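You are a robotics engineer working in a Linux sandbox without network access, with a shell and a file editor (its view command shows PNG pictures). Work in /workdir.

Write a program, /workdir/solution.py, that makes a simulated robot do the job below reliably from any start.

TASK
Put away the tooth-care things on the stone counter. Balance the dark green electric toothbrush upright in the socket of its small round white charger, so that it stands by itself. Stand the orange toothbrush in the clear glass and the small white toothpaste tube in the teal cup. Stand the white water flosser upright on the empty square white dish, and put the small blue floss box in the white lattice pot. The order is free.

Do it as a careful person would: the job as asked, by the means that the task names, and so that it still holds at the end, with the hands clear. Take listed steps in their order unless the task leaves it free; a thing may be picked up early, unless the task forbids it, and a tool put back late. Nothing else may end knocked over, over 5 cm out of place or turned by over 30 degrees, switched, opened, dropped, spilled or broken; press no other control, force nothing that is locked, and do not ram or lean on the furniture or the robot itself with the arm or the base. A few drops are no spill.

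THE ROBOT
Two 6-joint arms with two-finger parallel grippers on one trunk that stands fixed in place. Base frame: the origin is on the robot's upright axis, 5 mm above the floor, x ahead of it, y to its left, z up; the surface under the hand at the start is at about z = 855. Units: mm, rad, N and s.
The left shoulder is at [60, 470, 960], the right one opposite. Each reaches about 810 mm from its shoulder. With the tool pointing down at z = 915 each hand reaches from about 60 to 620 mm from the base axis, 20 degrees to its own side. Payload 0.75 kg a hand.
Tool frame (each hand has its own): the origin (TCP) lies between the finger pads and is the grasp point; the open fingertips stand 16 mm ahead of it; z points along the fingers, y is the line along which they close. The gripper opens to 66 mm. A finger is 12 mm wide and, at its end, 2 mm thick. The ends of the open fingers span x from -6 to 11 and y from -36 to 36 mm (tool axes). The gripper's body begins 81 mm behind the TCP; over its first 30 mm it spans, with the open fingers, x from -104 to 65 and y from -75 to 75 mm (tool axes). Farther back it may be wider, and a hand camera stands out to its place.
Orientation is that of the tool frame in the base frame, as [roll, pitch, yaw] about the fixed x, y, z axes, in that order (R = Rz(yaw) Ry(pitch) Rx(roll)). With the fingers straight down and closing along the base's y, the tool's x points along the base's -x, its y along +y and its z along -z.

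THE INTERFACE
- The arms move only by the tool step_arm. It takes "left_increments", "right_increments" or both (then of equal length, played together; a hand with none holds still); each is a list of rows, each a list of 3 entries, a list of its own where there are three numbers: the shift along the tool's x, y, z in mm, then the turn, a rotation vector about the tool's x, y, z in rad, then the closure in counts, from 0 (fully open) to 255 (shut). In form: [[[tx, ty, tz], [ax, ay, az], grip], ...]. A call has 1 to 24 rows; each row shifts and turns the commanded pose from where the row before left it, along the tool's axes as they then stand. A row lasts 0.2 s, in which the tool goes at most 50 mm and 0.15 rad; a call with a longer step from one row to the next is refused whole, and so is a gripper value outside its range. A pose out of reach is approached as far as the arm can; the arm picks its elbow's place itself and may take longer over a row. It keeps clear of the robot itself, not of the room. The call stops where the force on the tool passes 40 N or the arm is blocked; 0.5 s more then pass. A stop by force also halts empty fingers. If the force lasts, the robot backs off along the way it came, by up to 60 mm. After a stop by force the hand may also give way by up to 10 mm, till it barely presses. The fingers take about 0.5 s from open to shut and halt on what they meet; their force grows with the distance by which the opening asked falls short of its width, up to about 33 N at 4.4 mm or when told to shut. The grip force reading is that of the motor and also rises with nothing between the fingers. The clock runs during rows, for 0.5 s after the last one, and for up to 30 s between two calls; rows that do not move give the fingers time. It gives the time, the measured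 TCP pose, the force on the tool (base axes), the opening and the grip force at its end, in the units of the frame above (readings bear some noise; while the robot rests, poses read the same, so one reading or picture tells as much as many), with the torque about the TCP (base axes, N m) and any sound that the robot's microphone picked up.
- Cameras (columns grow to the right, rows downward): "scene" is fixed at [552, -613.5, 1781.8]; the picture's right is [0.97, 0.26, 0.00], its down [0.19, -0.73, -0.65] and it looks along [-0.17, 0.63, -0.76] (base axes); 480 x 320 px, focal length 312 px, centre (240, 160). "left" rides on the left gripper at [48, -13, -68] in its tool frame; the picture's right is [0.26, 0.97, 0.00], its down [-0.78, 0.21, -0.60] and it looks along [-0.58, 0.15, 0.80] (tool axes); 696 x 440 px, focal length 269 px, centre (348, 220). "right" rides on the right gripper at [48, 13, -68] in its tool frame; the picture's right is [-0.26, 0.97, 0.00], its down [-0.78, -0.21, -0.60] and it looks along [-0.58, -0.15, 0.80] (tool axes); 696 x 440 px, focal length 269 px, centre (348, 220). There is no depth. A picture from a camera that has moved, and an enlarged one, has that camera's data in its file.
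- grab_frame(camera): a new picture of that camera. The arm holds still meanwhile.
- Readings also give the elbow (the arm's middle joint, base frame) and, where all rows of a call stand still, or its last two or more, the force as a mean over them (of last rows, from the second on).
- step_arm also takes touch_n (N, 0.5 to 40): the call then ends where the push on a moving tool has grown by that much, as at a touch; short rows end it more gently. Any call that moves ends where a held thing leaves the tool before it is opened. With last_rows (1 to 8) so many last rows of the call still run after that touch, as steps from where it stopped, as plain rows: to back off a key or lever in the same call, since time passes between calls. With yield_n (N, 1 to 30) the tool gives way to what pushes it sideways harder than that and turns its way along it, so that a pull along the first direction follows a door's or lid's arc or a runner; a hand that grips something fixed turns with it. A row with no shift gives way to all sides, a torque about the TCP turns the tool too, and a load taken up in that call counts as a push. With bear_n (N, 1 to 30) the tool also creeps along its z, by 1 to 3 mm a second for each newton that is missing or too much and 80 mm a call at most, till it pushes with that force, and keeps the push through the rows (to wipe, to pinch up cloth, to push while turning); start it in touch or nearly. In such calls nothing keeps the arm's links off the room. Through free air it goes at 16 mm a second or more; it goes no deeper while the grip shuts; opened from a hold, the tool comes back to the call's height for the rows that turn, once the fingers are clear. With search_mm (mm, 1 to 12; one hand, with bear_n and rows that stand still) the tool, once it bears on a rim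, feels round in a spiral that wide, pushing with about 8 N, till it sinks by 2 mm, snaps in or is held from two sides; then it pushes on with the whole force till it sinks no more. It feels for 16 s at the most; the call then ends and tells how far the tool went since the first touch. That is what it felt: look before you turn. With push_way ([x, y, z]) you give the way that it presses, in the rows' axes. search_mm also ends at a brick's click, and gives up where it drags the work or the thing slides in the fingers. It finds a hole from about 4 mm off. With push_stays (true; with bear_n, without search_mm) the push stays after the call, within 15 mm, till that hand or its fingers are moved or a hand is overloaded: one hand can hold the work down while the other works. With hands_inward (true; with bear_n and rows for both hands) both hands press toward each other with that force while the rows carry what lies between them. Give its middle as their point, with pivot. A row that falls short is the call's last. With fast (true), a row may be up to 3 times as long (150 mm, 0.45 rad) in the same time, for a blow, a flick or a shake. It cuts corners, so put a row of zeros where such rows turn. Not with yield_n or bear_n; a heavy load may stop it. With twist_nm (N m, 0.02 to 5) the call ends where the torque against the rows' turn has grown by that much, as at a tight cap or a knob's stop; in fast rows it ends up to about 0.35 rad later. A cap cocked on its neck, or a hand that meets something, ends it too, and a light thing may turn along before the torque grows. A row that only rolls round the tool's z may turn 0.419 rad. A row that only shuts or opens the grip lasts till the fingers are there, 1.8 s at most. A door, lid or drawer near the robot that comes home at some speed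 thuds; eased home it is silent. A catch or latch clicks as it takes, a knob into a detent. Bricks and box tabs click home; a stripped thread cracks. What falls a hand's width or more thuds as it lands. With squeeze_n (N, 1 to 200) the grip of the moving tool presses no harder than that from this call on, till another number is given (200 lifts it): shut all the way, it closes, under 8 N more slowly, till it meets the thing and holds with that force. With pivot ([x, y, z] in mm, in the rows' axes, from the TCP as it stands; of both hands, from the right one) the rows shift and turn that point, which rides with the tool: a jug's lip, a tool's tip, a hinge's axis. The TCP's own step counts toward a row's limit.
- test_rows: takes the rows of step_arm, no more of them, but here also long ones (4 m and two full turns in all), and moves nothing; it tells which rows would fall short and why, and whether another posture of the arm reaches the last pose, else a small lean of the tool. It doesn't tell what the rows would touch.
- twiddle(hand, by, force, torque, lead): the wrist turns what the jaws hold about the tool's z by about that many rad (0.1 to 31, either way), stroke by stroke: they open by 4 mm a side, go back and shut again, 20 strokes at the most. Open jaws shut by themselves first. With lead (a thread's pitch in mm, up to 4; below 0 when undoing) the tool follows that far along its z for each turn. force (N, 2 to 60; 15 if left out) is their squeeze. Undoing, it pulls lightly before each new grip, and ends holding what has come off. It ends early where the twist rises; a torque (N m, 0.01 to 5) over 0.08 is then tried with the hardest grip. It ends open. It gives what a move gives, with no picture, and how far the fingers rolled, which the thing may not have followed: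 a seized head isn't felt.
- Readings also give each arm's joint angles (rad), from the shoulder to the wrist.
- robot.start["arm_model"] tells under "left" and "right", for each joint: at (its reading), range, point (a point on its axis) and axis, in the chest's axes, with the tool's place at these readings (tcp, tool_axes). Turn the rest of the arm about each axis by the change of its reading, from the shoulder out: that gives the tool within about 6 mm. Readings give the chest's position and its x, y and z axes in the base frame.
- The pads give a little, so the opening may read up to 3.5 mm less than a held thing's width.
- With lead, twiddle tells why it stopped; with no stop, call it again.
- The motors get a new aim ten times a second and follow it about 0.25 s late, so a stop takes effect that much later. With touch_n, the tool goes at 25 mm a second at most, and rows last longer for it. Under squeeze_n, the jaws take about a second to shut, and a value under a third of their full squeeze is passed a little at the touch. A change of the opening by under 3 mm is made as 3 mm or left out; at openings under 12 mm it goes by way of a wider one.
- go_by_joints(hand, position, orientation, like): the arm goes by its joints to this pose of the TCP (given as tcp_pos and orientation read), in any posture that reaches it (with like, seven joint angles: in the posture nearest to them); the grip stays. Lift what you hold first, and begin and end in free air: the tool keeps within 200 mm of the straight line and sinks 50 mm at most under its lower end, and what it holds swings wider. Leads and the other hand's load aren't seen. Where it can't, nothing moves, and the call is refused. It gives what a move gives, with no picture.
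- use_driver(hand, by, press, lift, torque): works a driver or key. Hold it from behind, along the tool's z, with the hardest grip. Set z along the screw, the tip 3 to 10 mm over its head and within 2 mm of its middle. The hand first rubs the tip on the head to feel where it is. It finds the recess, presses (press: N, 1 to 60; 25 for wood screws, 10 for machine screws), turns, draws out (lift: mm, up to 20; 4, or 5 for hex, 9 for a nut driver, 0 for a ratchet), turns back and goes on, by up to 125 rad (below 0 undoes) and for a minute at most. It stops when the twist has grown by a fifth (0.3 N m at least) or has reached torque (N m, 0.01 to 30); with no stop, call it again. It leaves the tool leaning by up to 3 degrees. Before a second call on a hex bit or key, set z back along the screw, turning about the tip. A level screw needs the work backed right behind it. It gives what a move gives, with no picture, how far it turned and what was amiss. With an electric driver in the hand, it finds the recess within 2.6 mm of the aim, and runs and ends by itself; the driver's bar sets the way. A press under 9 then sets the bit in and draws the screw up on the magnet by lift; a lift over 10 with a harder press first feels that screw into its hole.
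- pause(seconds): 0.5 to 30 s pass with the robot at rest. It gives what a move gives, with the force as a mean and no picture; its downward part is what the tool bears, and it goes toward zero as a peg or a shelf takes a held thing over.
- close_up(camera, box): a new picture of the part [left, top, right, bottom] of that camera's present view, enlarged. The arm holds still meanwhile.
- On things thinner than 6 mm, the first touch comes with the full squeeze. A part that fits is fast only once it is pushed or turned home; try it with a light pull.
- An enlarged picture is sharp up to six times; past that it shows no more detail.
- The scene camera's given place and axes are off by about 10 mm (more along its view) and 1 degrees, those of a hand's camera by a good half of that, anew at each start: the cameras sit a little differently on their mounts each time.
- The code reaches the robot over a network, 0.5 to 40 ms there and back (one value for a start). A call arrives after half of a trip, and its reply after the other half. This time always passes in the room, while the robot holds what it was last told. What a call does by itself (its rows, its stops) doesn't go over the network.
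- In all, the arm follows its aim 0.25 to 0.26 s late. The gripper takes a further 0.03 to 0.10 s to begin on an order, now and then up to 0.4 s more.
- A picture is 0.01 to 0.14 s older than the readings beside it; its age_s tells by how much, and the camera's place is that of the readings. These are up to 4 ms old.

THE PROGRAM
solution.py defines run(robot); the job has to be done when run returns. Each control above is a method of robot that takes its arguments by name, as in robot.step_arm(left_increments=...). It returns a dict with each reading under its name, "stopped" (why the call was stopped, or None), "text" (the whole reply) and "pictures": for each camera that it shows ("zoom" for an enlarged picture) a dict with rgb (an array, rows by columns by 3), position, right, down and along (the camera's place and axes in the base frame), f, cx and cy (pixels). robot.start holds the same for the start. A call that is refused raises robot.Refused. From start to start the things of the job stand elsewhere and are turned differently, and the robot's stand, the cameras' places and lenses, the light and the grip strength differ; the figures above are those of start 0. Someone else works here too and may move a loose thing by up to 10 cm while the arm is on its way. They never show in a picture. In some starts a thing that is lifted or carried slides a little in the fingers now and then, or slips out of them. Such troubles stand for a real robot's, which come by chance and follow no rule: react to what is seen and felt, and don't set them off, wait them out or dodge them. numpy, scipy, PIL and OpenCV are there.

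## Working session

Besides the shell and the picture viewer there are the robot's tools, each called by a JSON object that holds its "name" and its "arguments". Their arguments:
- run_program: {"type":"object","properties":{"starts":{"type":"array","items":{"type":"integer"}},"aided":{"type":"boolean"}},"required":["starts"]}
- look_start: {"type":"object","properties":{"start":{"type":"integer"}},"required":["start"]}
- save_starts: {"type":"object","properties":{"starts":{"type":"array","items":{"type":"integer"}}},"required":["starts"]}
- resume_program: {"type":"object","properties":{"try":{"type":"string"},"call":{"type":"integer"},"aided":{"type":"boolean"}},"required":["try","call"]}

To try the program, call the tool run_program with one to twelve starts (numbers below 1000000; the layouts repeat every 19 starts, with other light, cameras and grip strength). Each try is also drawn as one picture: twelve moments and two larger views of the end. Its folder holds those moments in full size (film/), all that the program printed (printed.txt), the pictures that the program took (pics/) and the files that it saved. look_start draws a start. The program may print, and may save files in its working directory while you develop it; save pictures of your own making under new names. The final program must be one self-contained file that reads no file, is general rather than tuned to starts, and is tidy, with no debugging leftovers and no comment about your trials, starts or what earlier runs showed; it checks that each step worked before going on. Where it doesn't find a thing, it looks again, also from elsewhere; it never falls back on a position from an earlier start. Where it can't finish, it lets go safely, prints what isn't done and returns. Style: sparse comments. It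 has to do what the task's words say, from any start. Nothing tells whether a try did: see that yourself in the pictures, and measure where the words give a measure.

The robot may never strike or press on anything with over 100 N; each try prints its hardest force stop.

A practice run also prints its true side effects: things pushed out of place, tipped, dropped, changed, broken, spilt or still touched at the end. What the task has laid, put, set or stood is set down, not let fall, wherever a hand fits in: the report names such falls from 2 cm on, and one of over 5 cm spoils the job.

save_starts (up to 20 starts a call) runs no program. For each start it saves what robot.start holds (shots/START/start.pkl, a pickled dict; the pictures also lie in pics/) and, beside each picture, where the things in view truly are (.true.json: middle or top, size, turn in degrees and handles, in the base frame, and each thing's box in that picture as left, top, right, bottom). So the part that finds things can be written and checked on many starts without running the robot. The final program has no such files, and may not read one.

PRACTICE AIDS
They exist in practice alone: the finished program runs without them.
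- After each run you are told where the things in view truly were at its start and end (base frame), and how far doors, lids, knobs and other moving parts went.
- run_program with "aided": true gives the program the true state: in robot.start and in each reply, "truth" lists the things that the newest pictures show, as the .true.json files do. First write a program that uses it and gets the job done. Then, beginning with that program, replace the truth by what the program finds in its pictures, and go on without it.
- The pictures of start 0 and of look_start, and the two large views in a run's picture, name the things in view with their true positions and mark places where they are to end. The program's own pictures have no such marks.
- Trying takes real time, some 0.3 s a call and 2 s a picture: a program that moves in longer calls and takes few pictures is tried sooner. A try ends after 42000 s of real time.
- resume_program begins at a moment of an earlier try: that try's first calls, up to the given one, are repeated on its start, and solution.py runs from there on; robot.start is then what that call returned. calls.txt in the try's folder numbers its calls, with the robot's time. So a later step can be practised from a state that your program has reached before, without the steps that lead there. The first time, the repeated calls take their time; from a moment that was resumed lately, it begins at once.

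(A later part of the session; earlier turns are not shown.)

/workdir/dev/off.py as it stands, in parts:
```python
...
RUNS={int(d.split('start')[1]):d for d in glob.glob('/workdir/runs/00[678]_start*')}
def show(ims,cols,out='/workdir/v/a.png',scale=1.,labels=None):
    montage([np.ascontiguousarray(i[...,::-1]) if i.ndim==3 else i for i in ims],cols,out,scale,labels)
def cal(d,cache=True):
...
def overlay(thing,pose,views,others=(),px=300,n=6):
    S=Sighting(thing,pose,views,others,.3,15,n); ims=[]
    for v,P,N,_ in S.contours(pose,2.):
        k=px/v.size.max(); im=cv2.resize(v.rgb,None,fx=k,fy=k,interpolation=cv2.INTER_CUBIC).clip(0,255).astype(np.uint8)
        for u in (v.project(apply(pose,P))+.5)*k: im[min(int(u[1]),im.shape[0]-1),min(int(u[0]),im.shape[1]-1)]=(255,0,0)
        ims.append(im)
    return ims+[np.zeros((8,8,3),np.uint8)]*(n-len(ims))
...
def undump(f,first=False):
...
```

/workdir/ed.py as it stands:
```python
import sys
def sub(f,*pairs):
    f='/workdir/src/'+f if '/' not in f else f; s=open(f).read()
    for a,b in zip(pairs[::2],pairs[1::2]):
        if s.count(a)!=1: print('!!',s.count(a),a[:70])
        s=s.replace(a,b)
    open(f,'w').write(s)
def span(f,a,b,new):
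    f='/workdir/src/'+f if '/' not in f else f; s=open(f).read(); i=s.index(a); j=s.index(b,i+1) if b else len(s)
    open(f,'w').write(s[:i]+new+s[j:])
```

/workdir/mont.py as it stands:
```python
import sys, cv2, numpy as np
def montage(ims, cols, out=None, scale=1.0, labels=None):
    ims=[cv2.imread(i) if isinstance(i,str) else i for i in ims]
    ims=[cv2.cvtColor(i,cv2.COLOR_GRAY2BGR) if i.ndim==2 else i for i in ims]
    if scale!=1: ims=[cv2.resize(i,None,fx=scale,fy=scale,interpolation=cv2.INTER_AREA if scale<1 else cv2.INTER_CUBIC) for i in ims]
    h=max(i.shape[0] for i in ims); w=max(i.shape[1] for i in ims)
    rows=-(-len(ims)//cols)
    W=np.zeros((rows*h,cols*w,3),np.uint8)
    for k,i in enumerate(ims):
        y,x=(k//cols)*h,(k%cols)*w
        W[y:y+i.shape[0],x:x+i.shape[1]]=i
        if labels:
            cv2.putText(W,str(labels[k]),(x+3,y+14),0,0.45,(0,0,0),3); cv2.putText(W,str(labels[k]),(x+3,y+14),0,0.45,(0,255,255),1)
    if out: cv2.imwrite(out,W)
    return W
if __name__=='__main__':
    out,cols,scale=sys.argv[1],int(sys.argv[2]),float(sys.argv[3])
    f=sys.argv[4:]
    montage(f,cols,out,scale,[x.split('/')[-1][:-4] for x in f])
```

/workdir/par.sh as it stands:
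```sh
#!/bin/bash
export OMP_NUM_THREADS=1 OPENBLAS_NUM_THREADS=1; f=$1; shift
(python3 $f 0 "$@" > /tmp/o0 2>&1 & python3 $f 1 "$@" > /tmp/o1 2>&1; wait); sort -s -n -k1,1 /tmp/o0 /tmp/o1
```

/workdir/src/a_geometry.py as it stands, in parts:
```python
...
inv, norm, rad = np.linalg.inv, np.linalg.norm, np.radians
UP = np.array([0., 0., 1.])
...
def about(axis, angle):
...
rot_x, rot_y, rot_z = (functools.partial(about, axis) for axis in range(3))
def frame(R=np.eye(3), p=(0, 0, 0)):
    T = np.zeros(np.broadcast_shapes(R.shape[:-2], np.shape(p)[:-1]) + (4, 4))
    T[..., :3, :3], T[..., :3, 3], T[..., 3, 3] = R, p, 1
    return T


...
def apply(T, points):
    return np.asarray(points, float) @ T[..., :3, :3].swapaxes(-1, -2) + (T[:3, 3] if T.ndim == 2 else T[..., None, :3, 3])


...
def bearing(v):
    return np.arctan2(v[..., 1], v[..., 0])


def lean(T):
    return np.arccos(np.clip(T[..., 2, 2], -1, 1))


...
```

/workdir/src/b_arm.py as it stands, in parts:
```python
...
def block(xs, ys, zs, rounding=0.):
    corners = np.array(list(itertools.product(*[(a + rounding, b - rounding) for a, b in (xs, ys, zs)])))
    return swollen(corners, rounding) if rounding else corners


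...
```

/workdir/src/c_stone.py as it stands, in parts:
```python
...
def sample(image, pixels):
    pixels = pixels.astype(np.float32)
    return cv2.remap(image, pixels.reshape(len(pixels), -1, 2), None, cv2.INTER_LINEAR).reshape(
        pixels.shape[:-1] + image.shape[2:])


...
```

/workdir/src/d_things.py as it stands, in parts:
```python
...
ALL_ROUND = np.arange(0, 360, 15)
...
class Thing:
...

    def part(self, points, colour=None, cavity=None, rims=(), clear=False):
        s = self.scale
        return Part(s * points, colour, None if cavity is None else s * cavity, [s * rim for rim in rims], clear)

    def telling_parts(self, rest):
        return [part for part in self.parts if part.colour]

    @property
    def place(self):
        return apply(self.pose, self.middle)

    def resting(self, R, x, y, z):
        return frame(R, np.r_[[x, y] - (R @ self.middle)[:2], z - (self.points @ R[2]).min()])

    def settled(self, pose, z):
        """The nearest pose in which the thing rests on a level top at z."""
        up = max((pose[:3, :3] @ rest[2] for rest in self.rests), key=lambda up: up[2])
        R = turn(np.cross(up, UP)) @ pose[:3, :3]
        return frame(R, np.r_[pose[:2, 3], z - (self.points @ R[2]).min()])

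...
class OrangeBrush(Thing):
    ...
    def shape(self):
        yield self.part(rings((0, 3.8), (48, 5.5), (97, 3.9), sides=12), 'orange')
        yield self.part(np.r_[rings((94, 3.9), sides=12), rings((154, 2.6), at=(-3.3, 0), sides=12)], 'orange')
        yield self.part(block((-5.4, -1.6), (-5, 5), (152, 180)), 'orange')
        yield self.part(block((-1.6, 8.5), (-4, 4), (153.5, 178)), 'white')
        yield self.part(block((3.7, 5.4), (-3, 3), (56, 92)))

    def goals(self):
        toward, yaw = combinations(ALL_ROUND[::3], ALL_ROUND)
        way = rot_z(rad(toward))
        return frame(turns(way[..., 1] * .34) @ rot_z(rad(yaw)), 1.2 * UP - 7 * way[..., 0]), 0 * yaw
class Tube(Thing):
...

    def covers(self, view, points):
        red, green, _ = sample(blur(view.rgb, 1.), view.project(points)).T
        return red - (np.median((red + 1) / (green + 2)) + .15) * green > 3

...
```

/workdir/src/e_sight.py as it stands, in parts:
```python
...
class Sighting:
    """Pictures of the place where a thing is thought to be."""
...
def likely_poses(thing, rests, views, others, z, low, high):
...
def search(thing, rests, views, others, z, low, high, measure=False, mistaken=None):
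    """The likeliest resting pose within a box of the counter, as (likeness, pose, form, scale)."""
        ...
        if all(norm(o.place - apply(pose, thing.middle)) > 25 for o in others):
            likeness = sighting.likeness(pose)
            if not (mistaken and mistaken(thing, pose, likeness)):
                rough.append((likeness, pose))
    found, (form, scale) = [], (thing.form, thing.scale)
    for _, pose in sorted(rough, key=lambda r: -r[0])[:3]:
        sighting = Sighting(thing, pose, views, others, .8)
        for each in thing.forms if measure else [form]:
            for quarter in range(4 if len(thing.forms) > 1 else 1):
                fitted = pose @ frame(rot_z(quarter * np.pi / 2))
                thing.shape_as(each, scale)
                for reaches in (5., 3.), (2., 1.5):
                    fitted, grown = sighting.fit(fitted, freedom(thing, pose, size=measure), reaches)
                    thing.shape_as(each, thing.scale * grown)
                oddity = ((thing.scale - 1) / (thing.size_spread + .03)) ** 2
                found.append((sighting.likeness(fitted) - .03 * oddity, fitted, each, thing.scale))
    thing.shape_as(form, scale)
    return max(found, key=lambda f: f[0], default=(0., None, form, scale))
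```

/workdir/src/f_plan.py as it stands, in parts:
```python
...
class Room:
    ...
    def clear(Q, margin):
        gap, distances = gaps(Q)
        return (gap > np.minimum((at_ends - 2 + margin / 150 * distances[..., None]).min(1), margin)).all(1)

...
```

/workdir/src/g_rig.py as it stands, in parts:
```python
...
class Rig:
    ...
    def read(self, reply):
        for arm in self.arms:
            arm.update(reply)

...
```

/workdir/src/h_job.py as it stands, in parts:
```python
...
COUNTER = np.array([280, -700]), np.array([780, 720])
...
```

View /workdir/runs/019_start196/film.png

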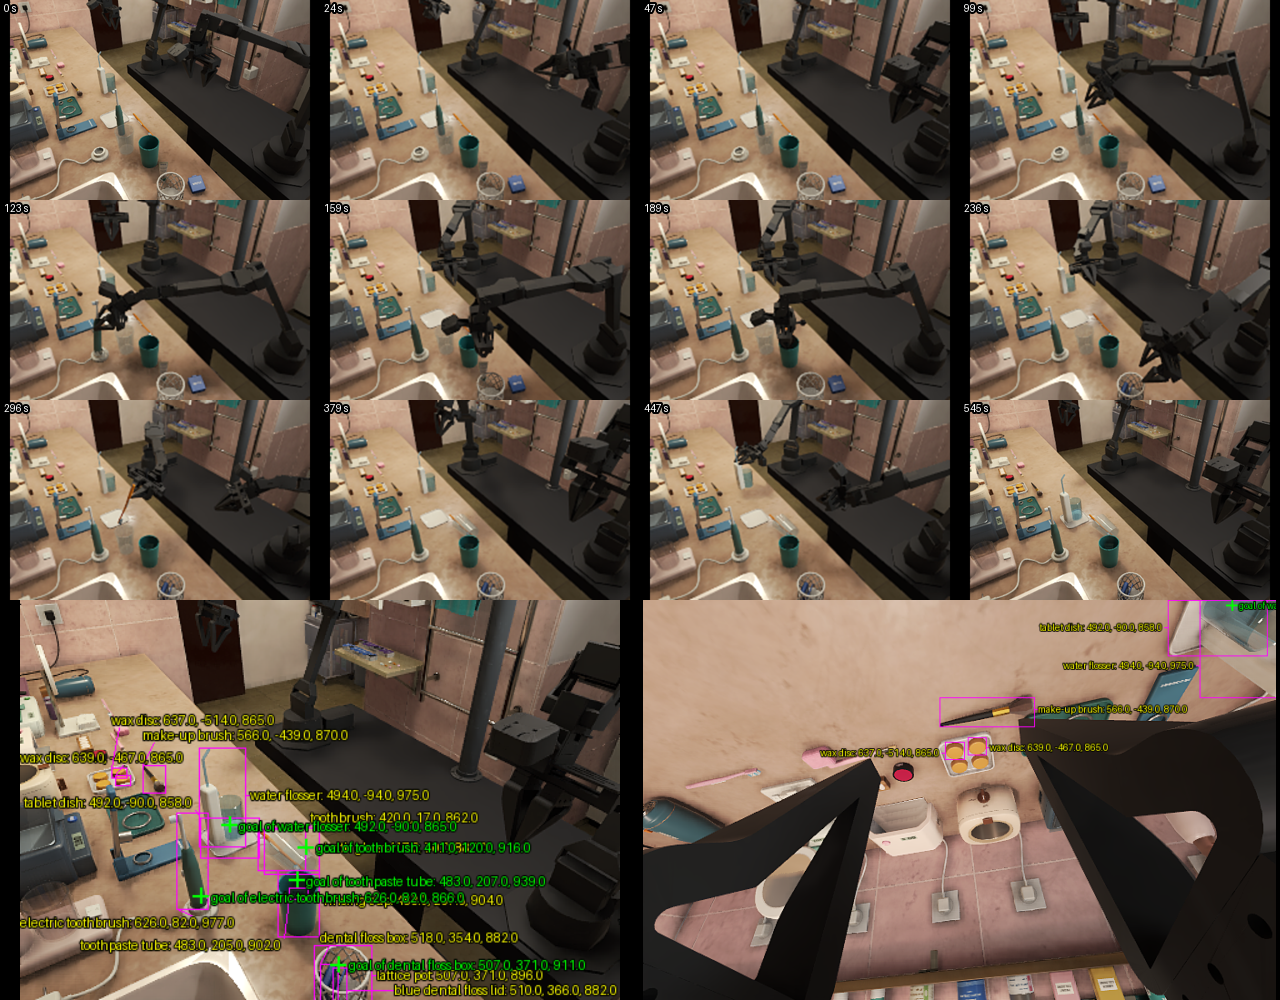

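```bash
cd /workdir && ls runs/019_start196/fits | sed -n 30,44p; ls runs/019_start196/dumps | grep Orange; python3 mont.py v/m.png 2 1 runs/019_start196/fits/03[2-9]_*.png runs/019_start196/fits/04[0-2]_*.png; cat dev/t35.py; cat dev/off.py
```

```text
030_held.png
031_held.png
032_held.png
033_held.png
034_held.png
035_held.png
036_held.png
037_held.png
038_held.png
039_held.png
040_held.png
041_held.png
042_held.png
043_refit.png
044_find.png
0335_held_OrangeBrush.pkl
0343_held_OrangeBrush.pkl
0351_held_OrangeBrush.pkl
0359_held_OrangeBrush.pkl
0371_held_OrangeBrush.pkl
0379_held_OrangeBrush.pkl
0388_held_OrangeBrush.pkl
0400_held_OrangeBrush.pkl
0408_held_OrangeBrush.pkl
0416_held_OrangeBrush.pkl
0428_held_OrangeBrush.pkl
0436_held_OrangeBrush.pkl
0444_held_OrangeBrush.pkl
0466_held_OrangeBrush.pkl
0488_held_OrangeBrush.pkl
0534_find_OrangeBrush.pkl
exec(open('/workdir/dev/off.py').read())
ims=[]
for f in sys.argv[2:]:
    f=glob.glob('runs/%s/dumps/%04d_held*'%(sys.argv[1],int(f)))[0]
    tr,t,views,truth=undump(f)
    arm=min(tr.rig.arms,key=lambda a:norm(a.pose[:3,3]-t.place))
    tr.refit_held(arm,t,views)
    print(f,truth['tooth glass'].get('centre'),[o.place for o in tr.things if isinstance(o,Glass)], inv(t.pose)[:3]@arm.pose[:,3])
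    ims+=overlay(t,t.pose,views,tr.things,480,3)
show(ims,3)
import pickle,json,sys,time,os,glob
sys.path.insert(0,'/workdir')
from mont import montage
for f in sorted(glob.glob('/workdir/src/*.py')): exec(compile(open(f).read(),f,'exec'))
np.set_printoptions(linewidth=200,suppress=True,precision=2)
cv2.setNumThreads(1)
RUNS={int(d.split('start')[1]):d for d in glob.glob('/workdir/runs/00[678]_start*')}
def show(ims,cols,out='/workdir/v/a.png',scale=1.,labels=None):
    montage([np.ascontiguousarray(i[...,::-1]) if i.ndim==3 else i for i in ims],cols,out,scale,labels)
def cal(d,cache=True):
    if cache and os.path.exists(d+'/cal2.pkl'): return pickle.load(open(d+'/cal2.pkl','rb'))
    L=pickle.load(open(d+'/log.pkl','rb'))
    A={n:Arm(n,L['start']) for n in('left','right')}; arms=list(A.values()); views=[]
    ov=View(L['mosaic'],arms)
    for n,r,p,*z in L['sweep']+L['shots']:
        for a in arms: a.update(r)
        views.append(View(p,arms,A[n])); views[-1].zooms=z[0] if z else {}
    stone,placed=calibrate(ov,ov.T.copy(),855.,arms,views)
    P=grid(np.arange(430,600,12),np.arange(-500,500,12),[stone.z]).reshape(-1,3)
    for a in arms+[None]:
        vs=[v for v in views+[ov] if v.arm is a]; c=[]
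        for v in vs:
            u=v.project(P[v.shows(P)]).astype(int); u=u[v.smooth_stone()[u[:,1],u[:,0]]>0]; c.append(chroma(v.rgb[u[:,1],u[:,0]]))
        for v in vs: v.tint=np.median(np.concatenate(c),0)
    ov.zooms=L['scene']; zooms={}
    for v in views+[ov]:
        v.__dict__.pop('stone',None)
        for n,p in v.__dict__.pop('zooms').items():
            w=View(p,arms,v.arm); w.T=v.T; w.tint=v.tint; w.motors=v.motors; w.states=v.states if v.arm else views[-1].states
            zooms.setdefault(n,[]).append(w)
    out=(L['truth'],arms,ov,stone,views,zooms)
    pickle.dump(out,open(d+'/cal2.pkl','wb'))
    return out
NAMES={Cup:'rinsing cup',ElectricBrush:'electric toothbrush',OrangeBrush:'toothbrush',FlossBox:'dental floss box',Flosser:'water flosser',Pot:'lattice pot',Dish:'tablet dish',Tube:'toothpaste tube',Charger:'toothbrush charger',Glass:'tooth glass'}
def overlay(thing,pose,views,others=(),px=300,n=6):
    S=Sighting(thing,pose,views,others,.3,15,n); ims=[]
    for v,P,N,_ in S.contours(pose,2.):
        k=px/v.size.max(); im=cv2.resize(v.rgb,None,fx=k,fy=k,interpolation=cv2.INTER_CUBIC).clip(0,255).astype(np.uint8)
        for u in (v.project(apply(pose,P))+.5)*k: im[min(int(u[1]),im.shape[0]-1),min(int(u[0]),im.shape[1]-1)]=(255,0,0)
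        ims.append(im)
    return ims+[np.zeros((8,8,3),np.uint8)]*(n-len(ims))
def ypr(T): return '(%d,%d,%s)'%(np.degrees(bearing(T[:3,2])),np.degrees(-np.arcsin(T[2,2])),'u' if T[2,0]<0 else 'o')
PAIRS=((ElectricBrush,Charger),(Tube,Cup),(FlossBox,Pot),(OrangeBrush,Glass),(Flosser,Dish))
def world(k):
    tr,arms,ov,stone,views,zooms=cal(RUNS[k]); th=pickle.load(open(RUNS[k]+'/things.pkl','rb')); D={type(t):t for t in th}
    for t in th: t.shape_as(t.form,t.scale); t.failed_grasps=[]
    for a in arms: a.motors=HOME.copy()
    return Room(stone.z,th,arms,[ov]+views),D,ov,views
import types
SOLIDS=[LINK_PART,*HAND_PARTS,*FINGER_PARTS.values()]
note=lambda *a:0
def undump(f,first=False):
    D=pickle.load(open(f,'rb')); d=os.path.dirname(os.path.dirname(f)); views=[]
    start=pickle.load(open(d+'/replies.pkl','rb')); arms=[Arm(n,start) for n in('left','right')]
    for a,(e,m,o) in zip(arms,D['arms']): a.errors,a.motors,a.opening=e,m,o
    for x in D['views']:
        v=View.__new__(View); v.__dict__.update(x); v.rgb=cv2.imdecode(v.png,1); v.robot=[(SOLIDS[k],T) for k,T in v.robot]; views.append(v)
    tr=Tracker.__new__(Tracker); tr.things=[]; tr.match={}; tr.stowed=set(); tr.z=D['z']; tr.rig=types.SimpleNamespace(arms=arms)
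    for n,form,scale,pose,m,st in D['things']:
        t=globals()[n](); t.shape_as(form,scale); t.pose=pose; tr.things.append(t); tr.match[t]=m
        if st: tr.stowed.add(t)
    thing=next((t for t in tr.things if type(t).__name__==D['thing']),None)
    if first:
        t0,_,tr.first_views,_=undump(glob.glob(d+'/dumps/*first*')[0]); tr.first=t0
        tr.first_poses={t:o.pose for t,o in zip(tr.things,t0.things) if o.pose is not None}
    return tr,thing,views,D['truth']
```

View /workdir/v/m.png

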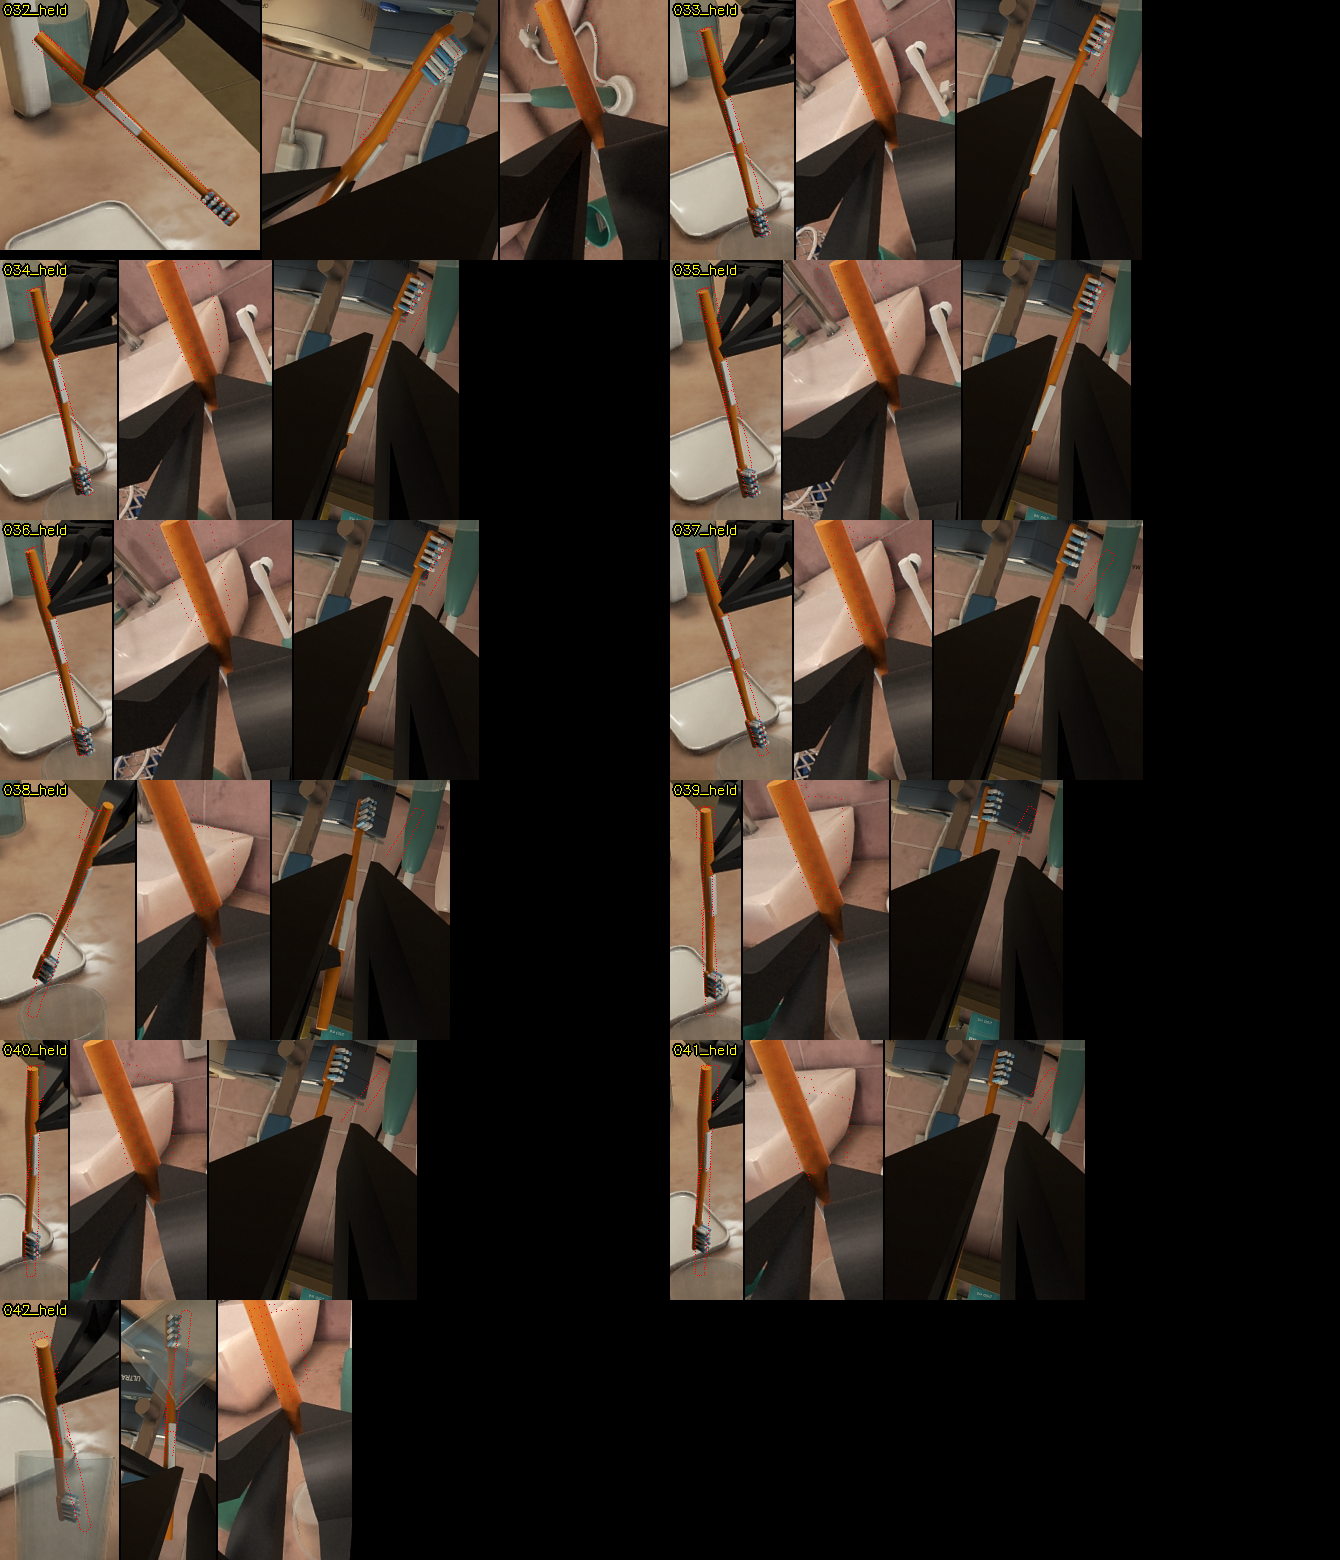

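```bash
cd /workdir && grep -h "discover orange" runs/019_start*/log.txt; for s in 190 191 192 193 194 195 196 197 198 199; do echo $s $(grep "orange" runs/019_start$s/log.txt | grep "held\|refit" | awk '{print $(NF-1)}' | tr '\n' ' '); done; grep "orange" runs/019_start196/log.txt | head -8 | cut -c1-200; cat dev/t13.py
```

```text
49 45s r147 discover orange toothbrush 0.76 0 0.99
50 48s r241 discover orange toothbrush 0.76 0 0.99
50 47s r154 discover orange toothbrush 0.77 0 0.98
51 46s r246 discover orange toothbrush 0.77 0 0.99
49 46s r149 discover orange toothbrush 0.74 0 0.98
50 47s r253 discover orange toothbrush 0.74 0 0.97
50 47s r228 discover orange toothbrush 0.60 0 0.94
48 47s r233 discover orange toothbrush 0.73 0 1.00
51 48s r142 discover orange toothbrush 0.76 0 0.98
48 47s r260 discover orange toothbrush 0.76 0 0.98
190 0.80 0.82 0.81 0.80 0.81 0.81 0.70 0.65 0.67
191 0.82 0.80 0.83 0.83 0.75 0.78 0.76 0.74
192 0.77 0.77 0.70 0.78 0.65 0.68 0.72 0.77
193 0.78 0.79 0.81 0.78 0.77 0.79 0.76 0.82 0.80
194 0.83 0.82 0.80 0.76 0.78 0.80 0.84 0.88 0.83 0.84 0.84 0.83 0.83 0.76 0.82 0.79 0.74 0.75 0.74
195 0.77 0.77 0.73 0.69 0.78 0.74 0.81 0.80 0.76 0.77 0.77
196 0.25 0.47 0.45 0.41 0.39 0.46 0.47 0.38 0.41 0.38 0.41 0.35 0.27 0.34 0.37 0.27 0.35 0.36
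197 0.79 0.77 0.80 0.78 0.75 0.78 0.79 0.76
198 0.83 0.83 0.83 0.80 0.82 0.80 0.81 0.81 0.76 0.76 0.76
199 0.82 0.82 0.75 0.68 0.75 0.74 0.72 0.73 0.69 0.69 0.69
50 47s r228 discover orange toothbrush 0.60 0 0.94
67 85s r460 review ['orange toothbrush']
165 158s r609 refit #12 orange toothbrush [409.   15.  859.7] moved [-1.4  2.5  0.3] 1.9° lean 89.1 foot -0.5 0.25 0.20
316 247s r809 refit #28 orange toothbrush [409.6  11.7 858.6] moved [ 0.2 -0.   0.6] 1.4° lean 90.2 foot -0.9 0.47 2.16
321 252s r814 refit #29 orange toothbrush [409.6  12.3 859.3] moved [-0.   0.7  0.8] 1.6° lean 89.5 foot -0.6 0.45 2.17
335 260s r829 held #30 orange toothbrush [411.4  15.9 884.7] moved [0.8 2.3 0.5] 2.1° lean 89.1 foot 24.5 0.41 1.55
343 264s r838 held #31 orange toothbrush [442.4  17.5 931.8] moved [ 0.5 -1.2  3.2] 3.1° lean 83.3 foot 64.2 0.39 1.56
351 268s r848 held #32 orange toothbrush [ 488.7   16.3 1042.2] moved [ 1.6  0.4 -0. ] 1.7° lean 57.4 foot 138.7 0.46 1.38
exec(open('/workdir/dev/off.py').read())
ks=[int(a) for a in sys.argv[2:]] or sorted(RUNS)
for k in ks[int(sys.argv[1])::2]:
    tr,arms,ov,stone,views,zooms=cal(RUNS[k]); things=[C() for C in NAMES]; s=''; t0=time.time()
    T0=Tracker(types.SimpleNamespace(stone=stone),things,[ov]+views)
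    for t in things:
        T=tr[NAMES[type(t)]]; d=(t.place-T.get('centre',T.get('top')))[:2]
        s+=' %s%s %d'%('***' if norm(d)>14 else '',type(t).__name__[:3]+type(t).__name__[-1],100*T0.match[t])
    print(k,'t%d'%(time.time()-t0),s,flush=True)
    pickle.dump(things,open(RUNS[k]+'/things.pkl','wb'))
```

```bash
cd /workdir && cat > dev/t42.py <<'EOF'
exec(open('/workdir/dev/off.py').read())
f=glob.glob('runs/%s/dumps/*first*'%sys.argv[1])[0]
tr,_,views,_=undump(f)
t=OrangeBrush(); others=[o for o in tr.things if isinstance(o,(Cup,ElectricBrush))]
ims=[]
for pose in likely_poses(t,t.rests,views,others,tr.z,*COUNTER):
    print(apply(pose,t.middle),np.degrees(bearing(pose[:3,2])),pose[2,:3])
l,pose,form,scale=search(t,t.rests,views,others,tr.z,*COUNTER,measure=True)
print(l,scale,apply(pose,t.middle),np.degrees(bearing(pose[:3,2])),pose[2,:3])
show(overlay(t,pose,views,others,420,6),3)
EOF
python3 dev/t42.py 019_start196
```

```text
[425.61 -18.39 859.66] -74.0 [0. 1. 0.]
[425.61  13.61 859.66] -70.00000000000001 [ 0. -1.  0.]
[425.61 -54.39 859.66] -74.0 [0. 1. 0.]
[461.61 -42.39 859.66] -26.0 [0. 1. 0.]
[453.61 -74.39 859.66] -14.000000000000004 [ 0. -1.  0.]
0.6009216904945066 0.94169220800082 [409.37  13.09 857.39] -88.68642050593004 [-0.18 -0.98  0.01]
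```

View /workdir/v/a.png

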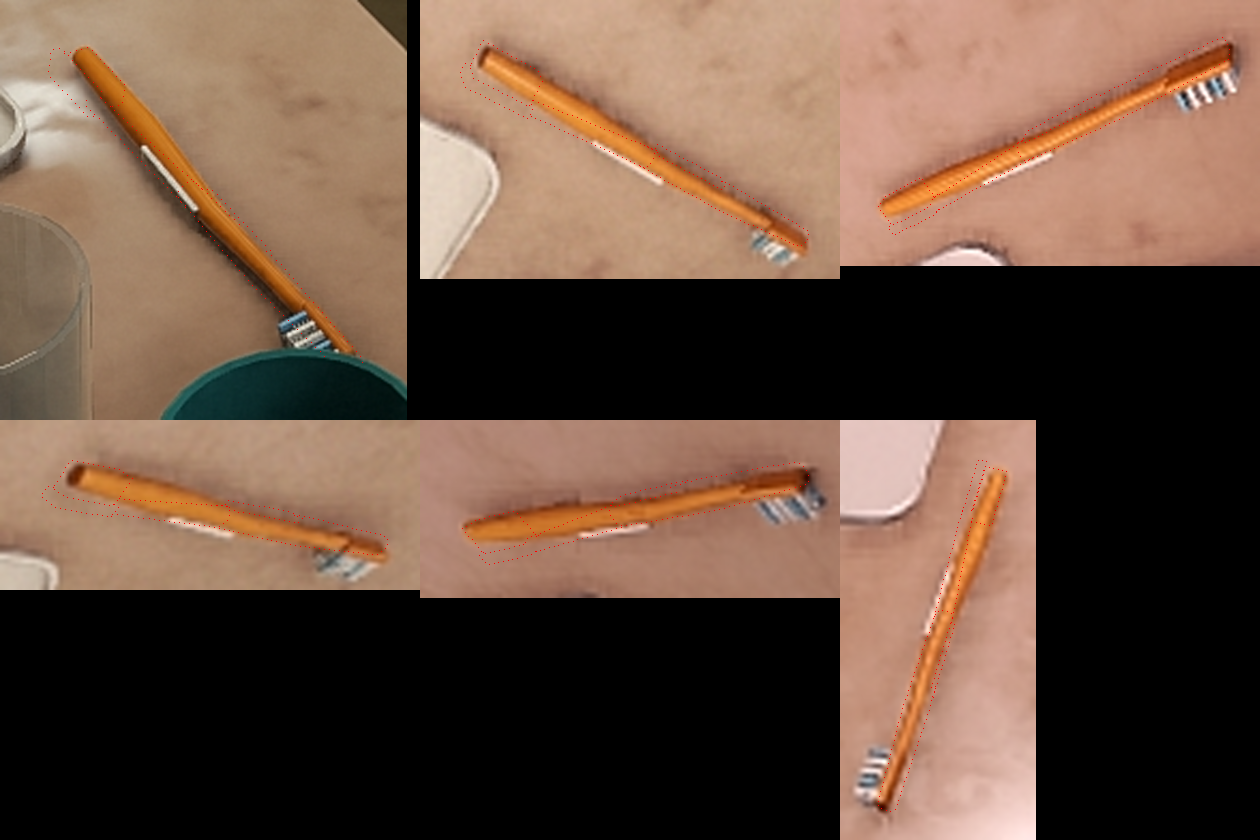

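```bash
cd /workdir && ls runs/019_start196/ && cat > /tmp/e.py <<'EOF'
from ed import *
sub('src/d_things.py','''    @property
    def place(self):''','''    def lookalikes(self, pose, z):
        """The resting poses that a coarse search may confuse with this one."""
        axis = frame(p=self.middle * UP)
        flipped = [pose @ axis @ frame(about(k, np.pi)) @ inv(axis) for k in range(3 * (lean(pose) > .1))]
        return [pose] + [self.settled(T, z) for T in flipped]

    @property
    def place(self):''',
'''        yield self.part(block((3.7, 5.4), (-3, 3), (56, 92)))
''','''        yield self.part(block((3.7, 5.4), (-3, 3), (56, 92)))

    def telling_parts(self, rest):
        return self.parts[:3]
''',
'''    def covers(self, view, points):
        return sample(view.evidence''','''    def lookalikes(self, pose, z):
        return pose @ frame(rot_z(rad(ALL_ROUND[::6])))

    def covers(self, view, points):
        return sample(view.evidence''')
sub('src/e_sight.py','''            for quarter in range(4 if len(thing.forms) > 1 else 1):
                fitted = pose @ frame(rot_z(quarter * np.pi / 2))
''','''            for fitted in thing.lookalikes(pose, z):
''')
EOF
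PYTHONPATH=. python3 /tmp/e.py; cat > dev/t42.py <<'EOF'
exec(open('/workdir/dev/off.py').read())
def sets():
    for f in sorted(glob.glob('runs/*/dumps/*first*'))[int(sys.argv[1])::2]:
        tr,_,views,_=undump(f); yield f.split('/')[1],views,tr.things,tr.z
    for k in sorted(RUNS)[int(sys.argv[1])::2]:
        tr,arms,ov,stone,views,zooms=cal(RUNS[k]); th=pickle.load(open(RUNS[k]+'/things.pkl','rb')); yield k,[ov]+views,th,stone.z
_l=Sighting.likeness; LOG=[]
def lk(s,pose):
    r=_l(s,pose); LOG.append((r,pose)); return r
Sighting.likeness=lk
for name,views,things,z in sets():
    t=OrangeBrush(); others=[o for o in things if isinstance(o,(Cup,ElectricBrush))]; LOG.clear(); t0=time.time()
    l,pose,form,scale=search(t,t.rests,views,others,z,*COUNTER,measure=True)
    print(name,'%.2f %.2f'%(l,scale),apply(pose,t.middle).round(),'%d'%np.degrees(bearing(pose[:3,2])),pose[2,:3],'reversed %.2f'%max(r for r,p in LOG if p[:3,2]@pose[:3,2]<0),'rolled %.2f'%max(r for r,p in LOG if p[:3,2]@pose[:3,2]>0 and p[:3,0]@pose[:3,0]<0),'t%d'%(time.time()-t0),flush=True)
EOF
./par.sh dev/t42.py
```

```text
calls.txt
dumps
ff.txt
film
film.png
fits
log.txt
pics
printed.txt
replies.pkl
solution.py
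016_start70 0.78 0.99 [ 388. -109.  865.] 92 [ 0.2  -0.98  0.01] reversed 0.67 rolled 0.68 t4
017_start58 0.75 0.99 [482.  14. 866.] 93 [ 0.22 -0.97  0.  ] reversed 0.65 rolled 0.63 t3
017_start66 0.67 0.97 [ 367. -113.  856.] 84 [-0.05  1.   -0.  ] reversed 0.68 rolled 0.69 t3
017_start75 0.78 0.99 [451.   0. 866.] 89 [ 0.12 -0.99  0.01] reversed 0.70 rolled 0.71 t3
017_start48 0.80 0.99 [ 447. -212.  874.] 84 [ 0.21 -0.98  0.  ] reversed 0.73 rolled 0.69 t4
017_start62 0.74 0.99 [ 415. -142.  868.] 88 [ 0.1  -1.    0.01] reversed 0.64 rolled 0.62 t4
017_start69 0.81 0.99 [ 479. -184.  873.] 93 [ 0.3  -0.95  0.  ] reversed 0.74 rolled 0.72 t4
018_start43 0.74 0.99 [ 415. -140.  869.] 87 [ 0.16 -0.99  0.  ] reversed 0.66 rolled 0.64 t4
018_start50 0.79 0.99 [ 478. -185.  873.] 93 [ 0.32 -0.95  0.  ] reversed 0.71 rolled 0.70 t4
018_start39 0.78 0.99 [483.  13. 866.] 93 [ 0.1  -0.99  0.  ] reversed 0.69 rolled 0.68 t4
018_start47 0.66 0.98 [ 366. -113.  857.] 84 [0.01 1.   0.01] reversed 0.69 rolled 0.64 t3
019_start191 0.76 0.99 [483.  14. 866.] 93 [ 0.19 -0.98  0.  ] reversed 0.67 rolled 0.64 t4
019_start193 0.77 0.99 [ 422. -142.  866.] 85 [ 0.2  -0.98  0.  ] reversed 0.72 rolled 0.74 t4
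019_start195 0.76 0.99 [ 415. -141.  869.] 87 [ 0.17 -0.99  0.01] reversed 0.68 rolled 0.66 t3
019_start197 0.67 0.97 [392.  -8. 861.] 92 [ 0.05 -1.    0.01] reversed 0.64 rolled 0.64 t3
019_start199 0.69 0.98 [ 367. -113.  856.] 84 [-0.08  1.   -0.  ] reversed 0.69 rolled 0.65 t3
19 0.80 0.99 [466. 137. 861.] 82 [ 0.07 -1.    0.  ] reversed 0.66 rolled 0.63 t4
019_start190 0.76 0.99 [466. 137. 861.] 82 [ 0.01 -1.    0.01] reversed 0.67 rolled 0.61 t4
019_start192 0.77 0.98 [427. -40. 859.] 85 [ 0.16 -0.99  0.01] reversed 0.67 rolled 0.72 t3
019_start194 0.75 0.99 [449.  13. 867.] 88 [ 0.17 -0.98  0.01] reversed 0.69 rolled 0.63 t3
019_start196 0.79 0.99 [411.  17. 859.] 87 [ 0.06 -1.    0.01] reversed 0.69 rolled 0.68 t3
019_start198 0.76 0.98 [447.   5. 865.] 88 [ 0.15 -0.99  0.  ] reversed 0.67 rolled 0.67 t3
20 0.81 0.99 [482.  14. 866.] 93 [ 0.1  -0.99  0.  ] reversed 0.71 rolled 0.67 t3
21 0.79 0.99 [427. -43. 860.] 85 [ 0.17 -0.98  0.  ] reversed 0.69 rolled 0.70 t4
22 0.82 0.99 [ 422. -144.  865.] 85 [ 0.12 -0.99  0.01] reversed 0.71 rolled 0.72 t4
23 0.81 0.99 [448.  11. 868.] 88 [ 0.16 -0.99  0.01] reversed 0.72 rolled 0.71 t3
24 0.83 1.00 [ 415. -142.  869.] 87 [ 0.18 -0.98  0.  ] reversed 0.73 rolled 0.72 t4
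25 0.78 1.00 [412.  17. 857.] 87 [ 0.06 -1.    0.01] reversed 0.65 rolled 0.63 t3
26 0.79 0.99 [392.  -6. 860.] 92 [ 0.09 -1.    0.  ] reversed 0.70 rolled 0.68 t3
27 0.79 0.99 [447.   3. 866.] 88 [ 0.15 -0.99  0.  ] reversed 0.69 rolled 0.72 t4
28 0.69 0.98 [ 366. -114.  857.] 84 [-0.27  0.96  0.  ] reversed 0.72 rolled 0.67 t4
29 0.80 0.99 [ 446. -212.  875.] 85 [ 0.1  -0.99  0.01] reversed 0.71 rolled 0.69 t3
30 0.78 0.99 [467.  48. 865.] 84 [ 0.27 -0.96  0.  ] reversed 0.69 rolled 0.71 t4
31 0.82 0.99 [ 479. -184.  872.] 93 [ 0.29 -0.96  0.  ] reversed 0.73 rolled 0.72 t4
32 0.73 0.96 [ 388. -114.  865.] 91 [ 0.08 -1.    0.01] reversed 0.69 rolled 0.70 t4
33 0.79 0.99 [477. 273. 869.] 90 [ 0.12 -0.99  0.01] reversed 0.69 rolled 0.61 t4
34 0.77 0.99 [424.   4. 865.] 94 [ 0.33 -0.94  0.01] reversed 0.67 rolled 0.67 t4
35 0.79 0.99 [427.  90. 872.] 89 [ 0.23 -0.97  0.01] reversed 0.68 rolled 0.70 t4
36 0.80 0.99 [415.   6. 855.] 88 [ 0.1  -0.99  0.01] reversed 0.70 rolled 0.70 t4
37 0.81 0.99 [451.  -1. 866.] 89 [ 0.15 -0.99  0.  ] reversed 0.67 rolled 0.72 t3
```

```bash
cd /workdir && cat > dev/t43.py <<'EOF'
exec(open('/workdir/dev/off.py').read())
ims=[]
for r in sys.argv[1:]:
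    f=glob.glob('runs/%s/dumps/*first*'%r)[0]
    tr,_,views,_=undump(f)
    t=OrangeBrush(); others=[o for o in tr.things if isinstance(o,(Cup,ElectricBrush))]
    for pose in likely_poses(t,t.rests,views,others,tr.z,*COUNTER):
        print(apply(pose,t.middle),np.degrees(bearing(pose[:3,2])),pose[2,:3])
    l,pose,form,scale=search(t,t.rests,views,others,tr.z,*COUNTER,measure=True)
    old=[o for o in tr.things if isinstance(o,OrangeBrush)][0].pose
    print(l,scale,apply(pose,t.middle),np.degrees(bearing(pose[:3,2])),pose[2,:3],'old',apply(old,t.middle),old[2,:3])
    ims+=overlay(t,pose,views,others,420,3)+overlay(t,old,views,others,420,3)
show(ims,3)
EOF
python3 dev/t43.py 019_start199 019_start197
```

```text
[ 365.61 -114.39  857.82] 86.0 [0. 1. 0.]
[ 365.61 -150.39  857.82] -98.00000000000003 [0. 1. 0.]
[369.61 -82.39 857.82] 86.0 [0. 1. 0.]
[ 361.61 -186.39  857.82] -98.00000000000003 [0. 1. 0.]
[373.61 -42.39 857.82] 86.0 [0. 1. 0.]
0.690600239152256 0.9753340441790072 [ 367.17 -113.1   856.2 ] 84.58453322279345 [-0.08  1.   -0.  ] old [ 371.68 -112.72  857.11] [ 0.16 -0.99  0.01]
[385.61  -6.39 861.52] 94.0 [0. 1. 0.]
[389.61 -38.39 861.52] -86.0 [ 0. -1.  0.]
[385.61  25.61 861.52] 94.0 [0. 1. 0.]
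[393.61 -82.39 861.52] -86.0 [ 0. -1.  0.]
[ 393.61 -114.39  861.52] -90.0 [0. 1. 0.]
0.6700429396075862 0.966695694946528 [391.91  -7.81 861.01] 92.44045445934199 [ 0.05 -1.    0.01] old [391.86  -5.66 861.05] [ 0.07 -1.    0.01]
```

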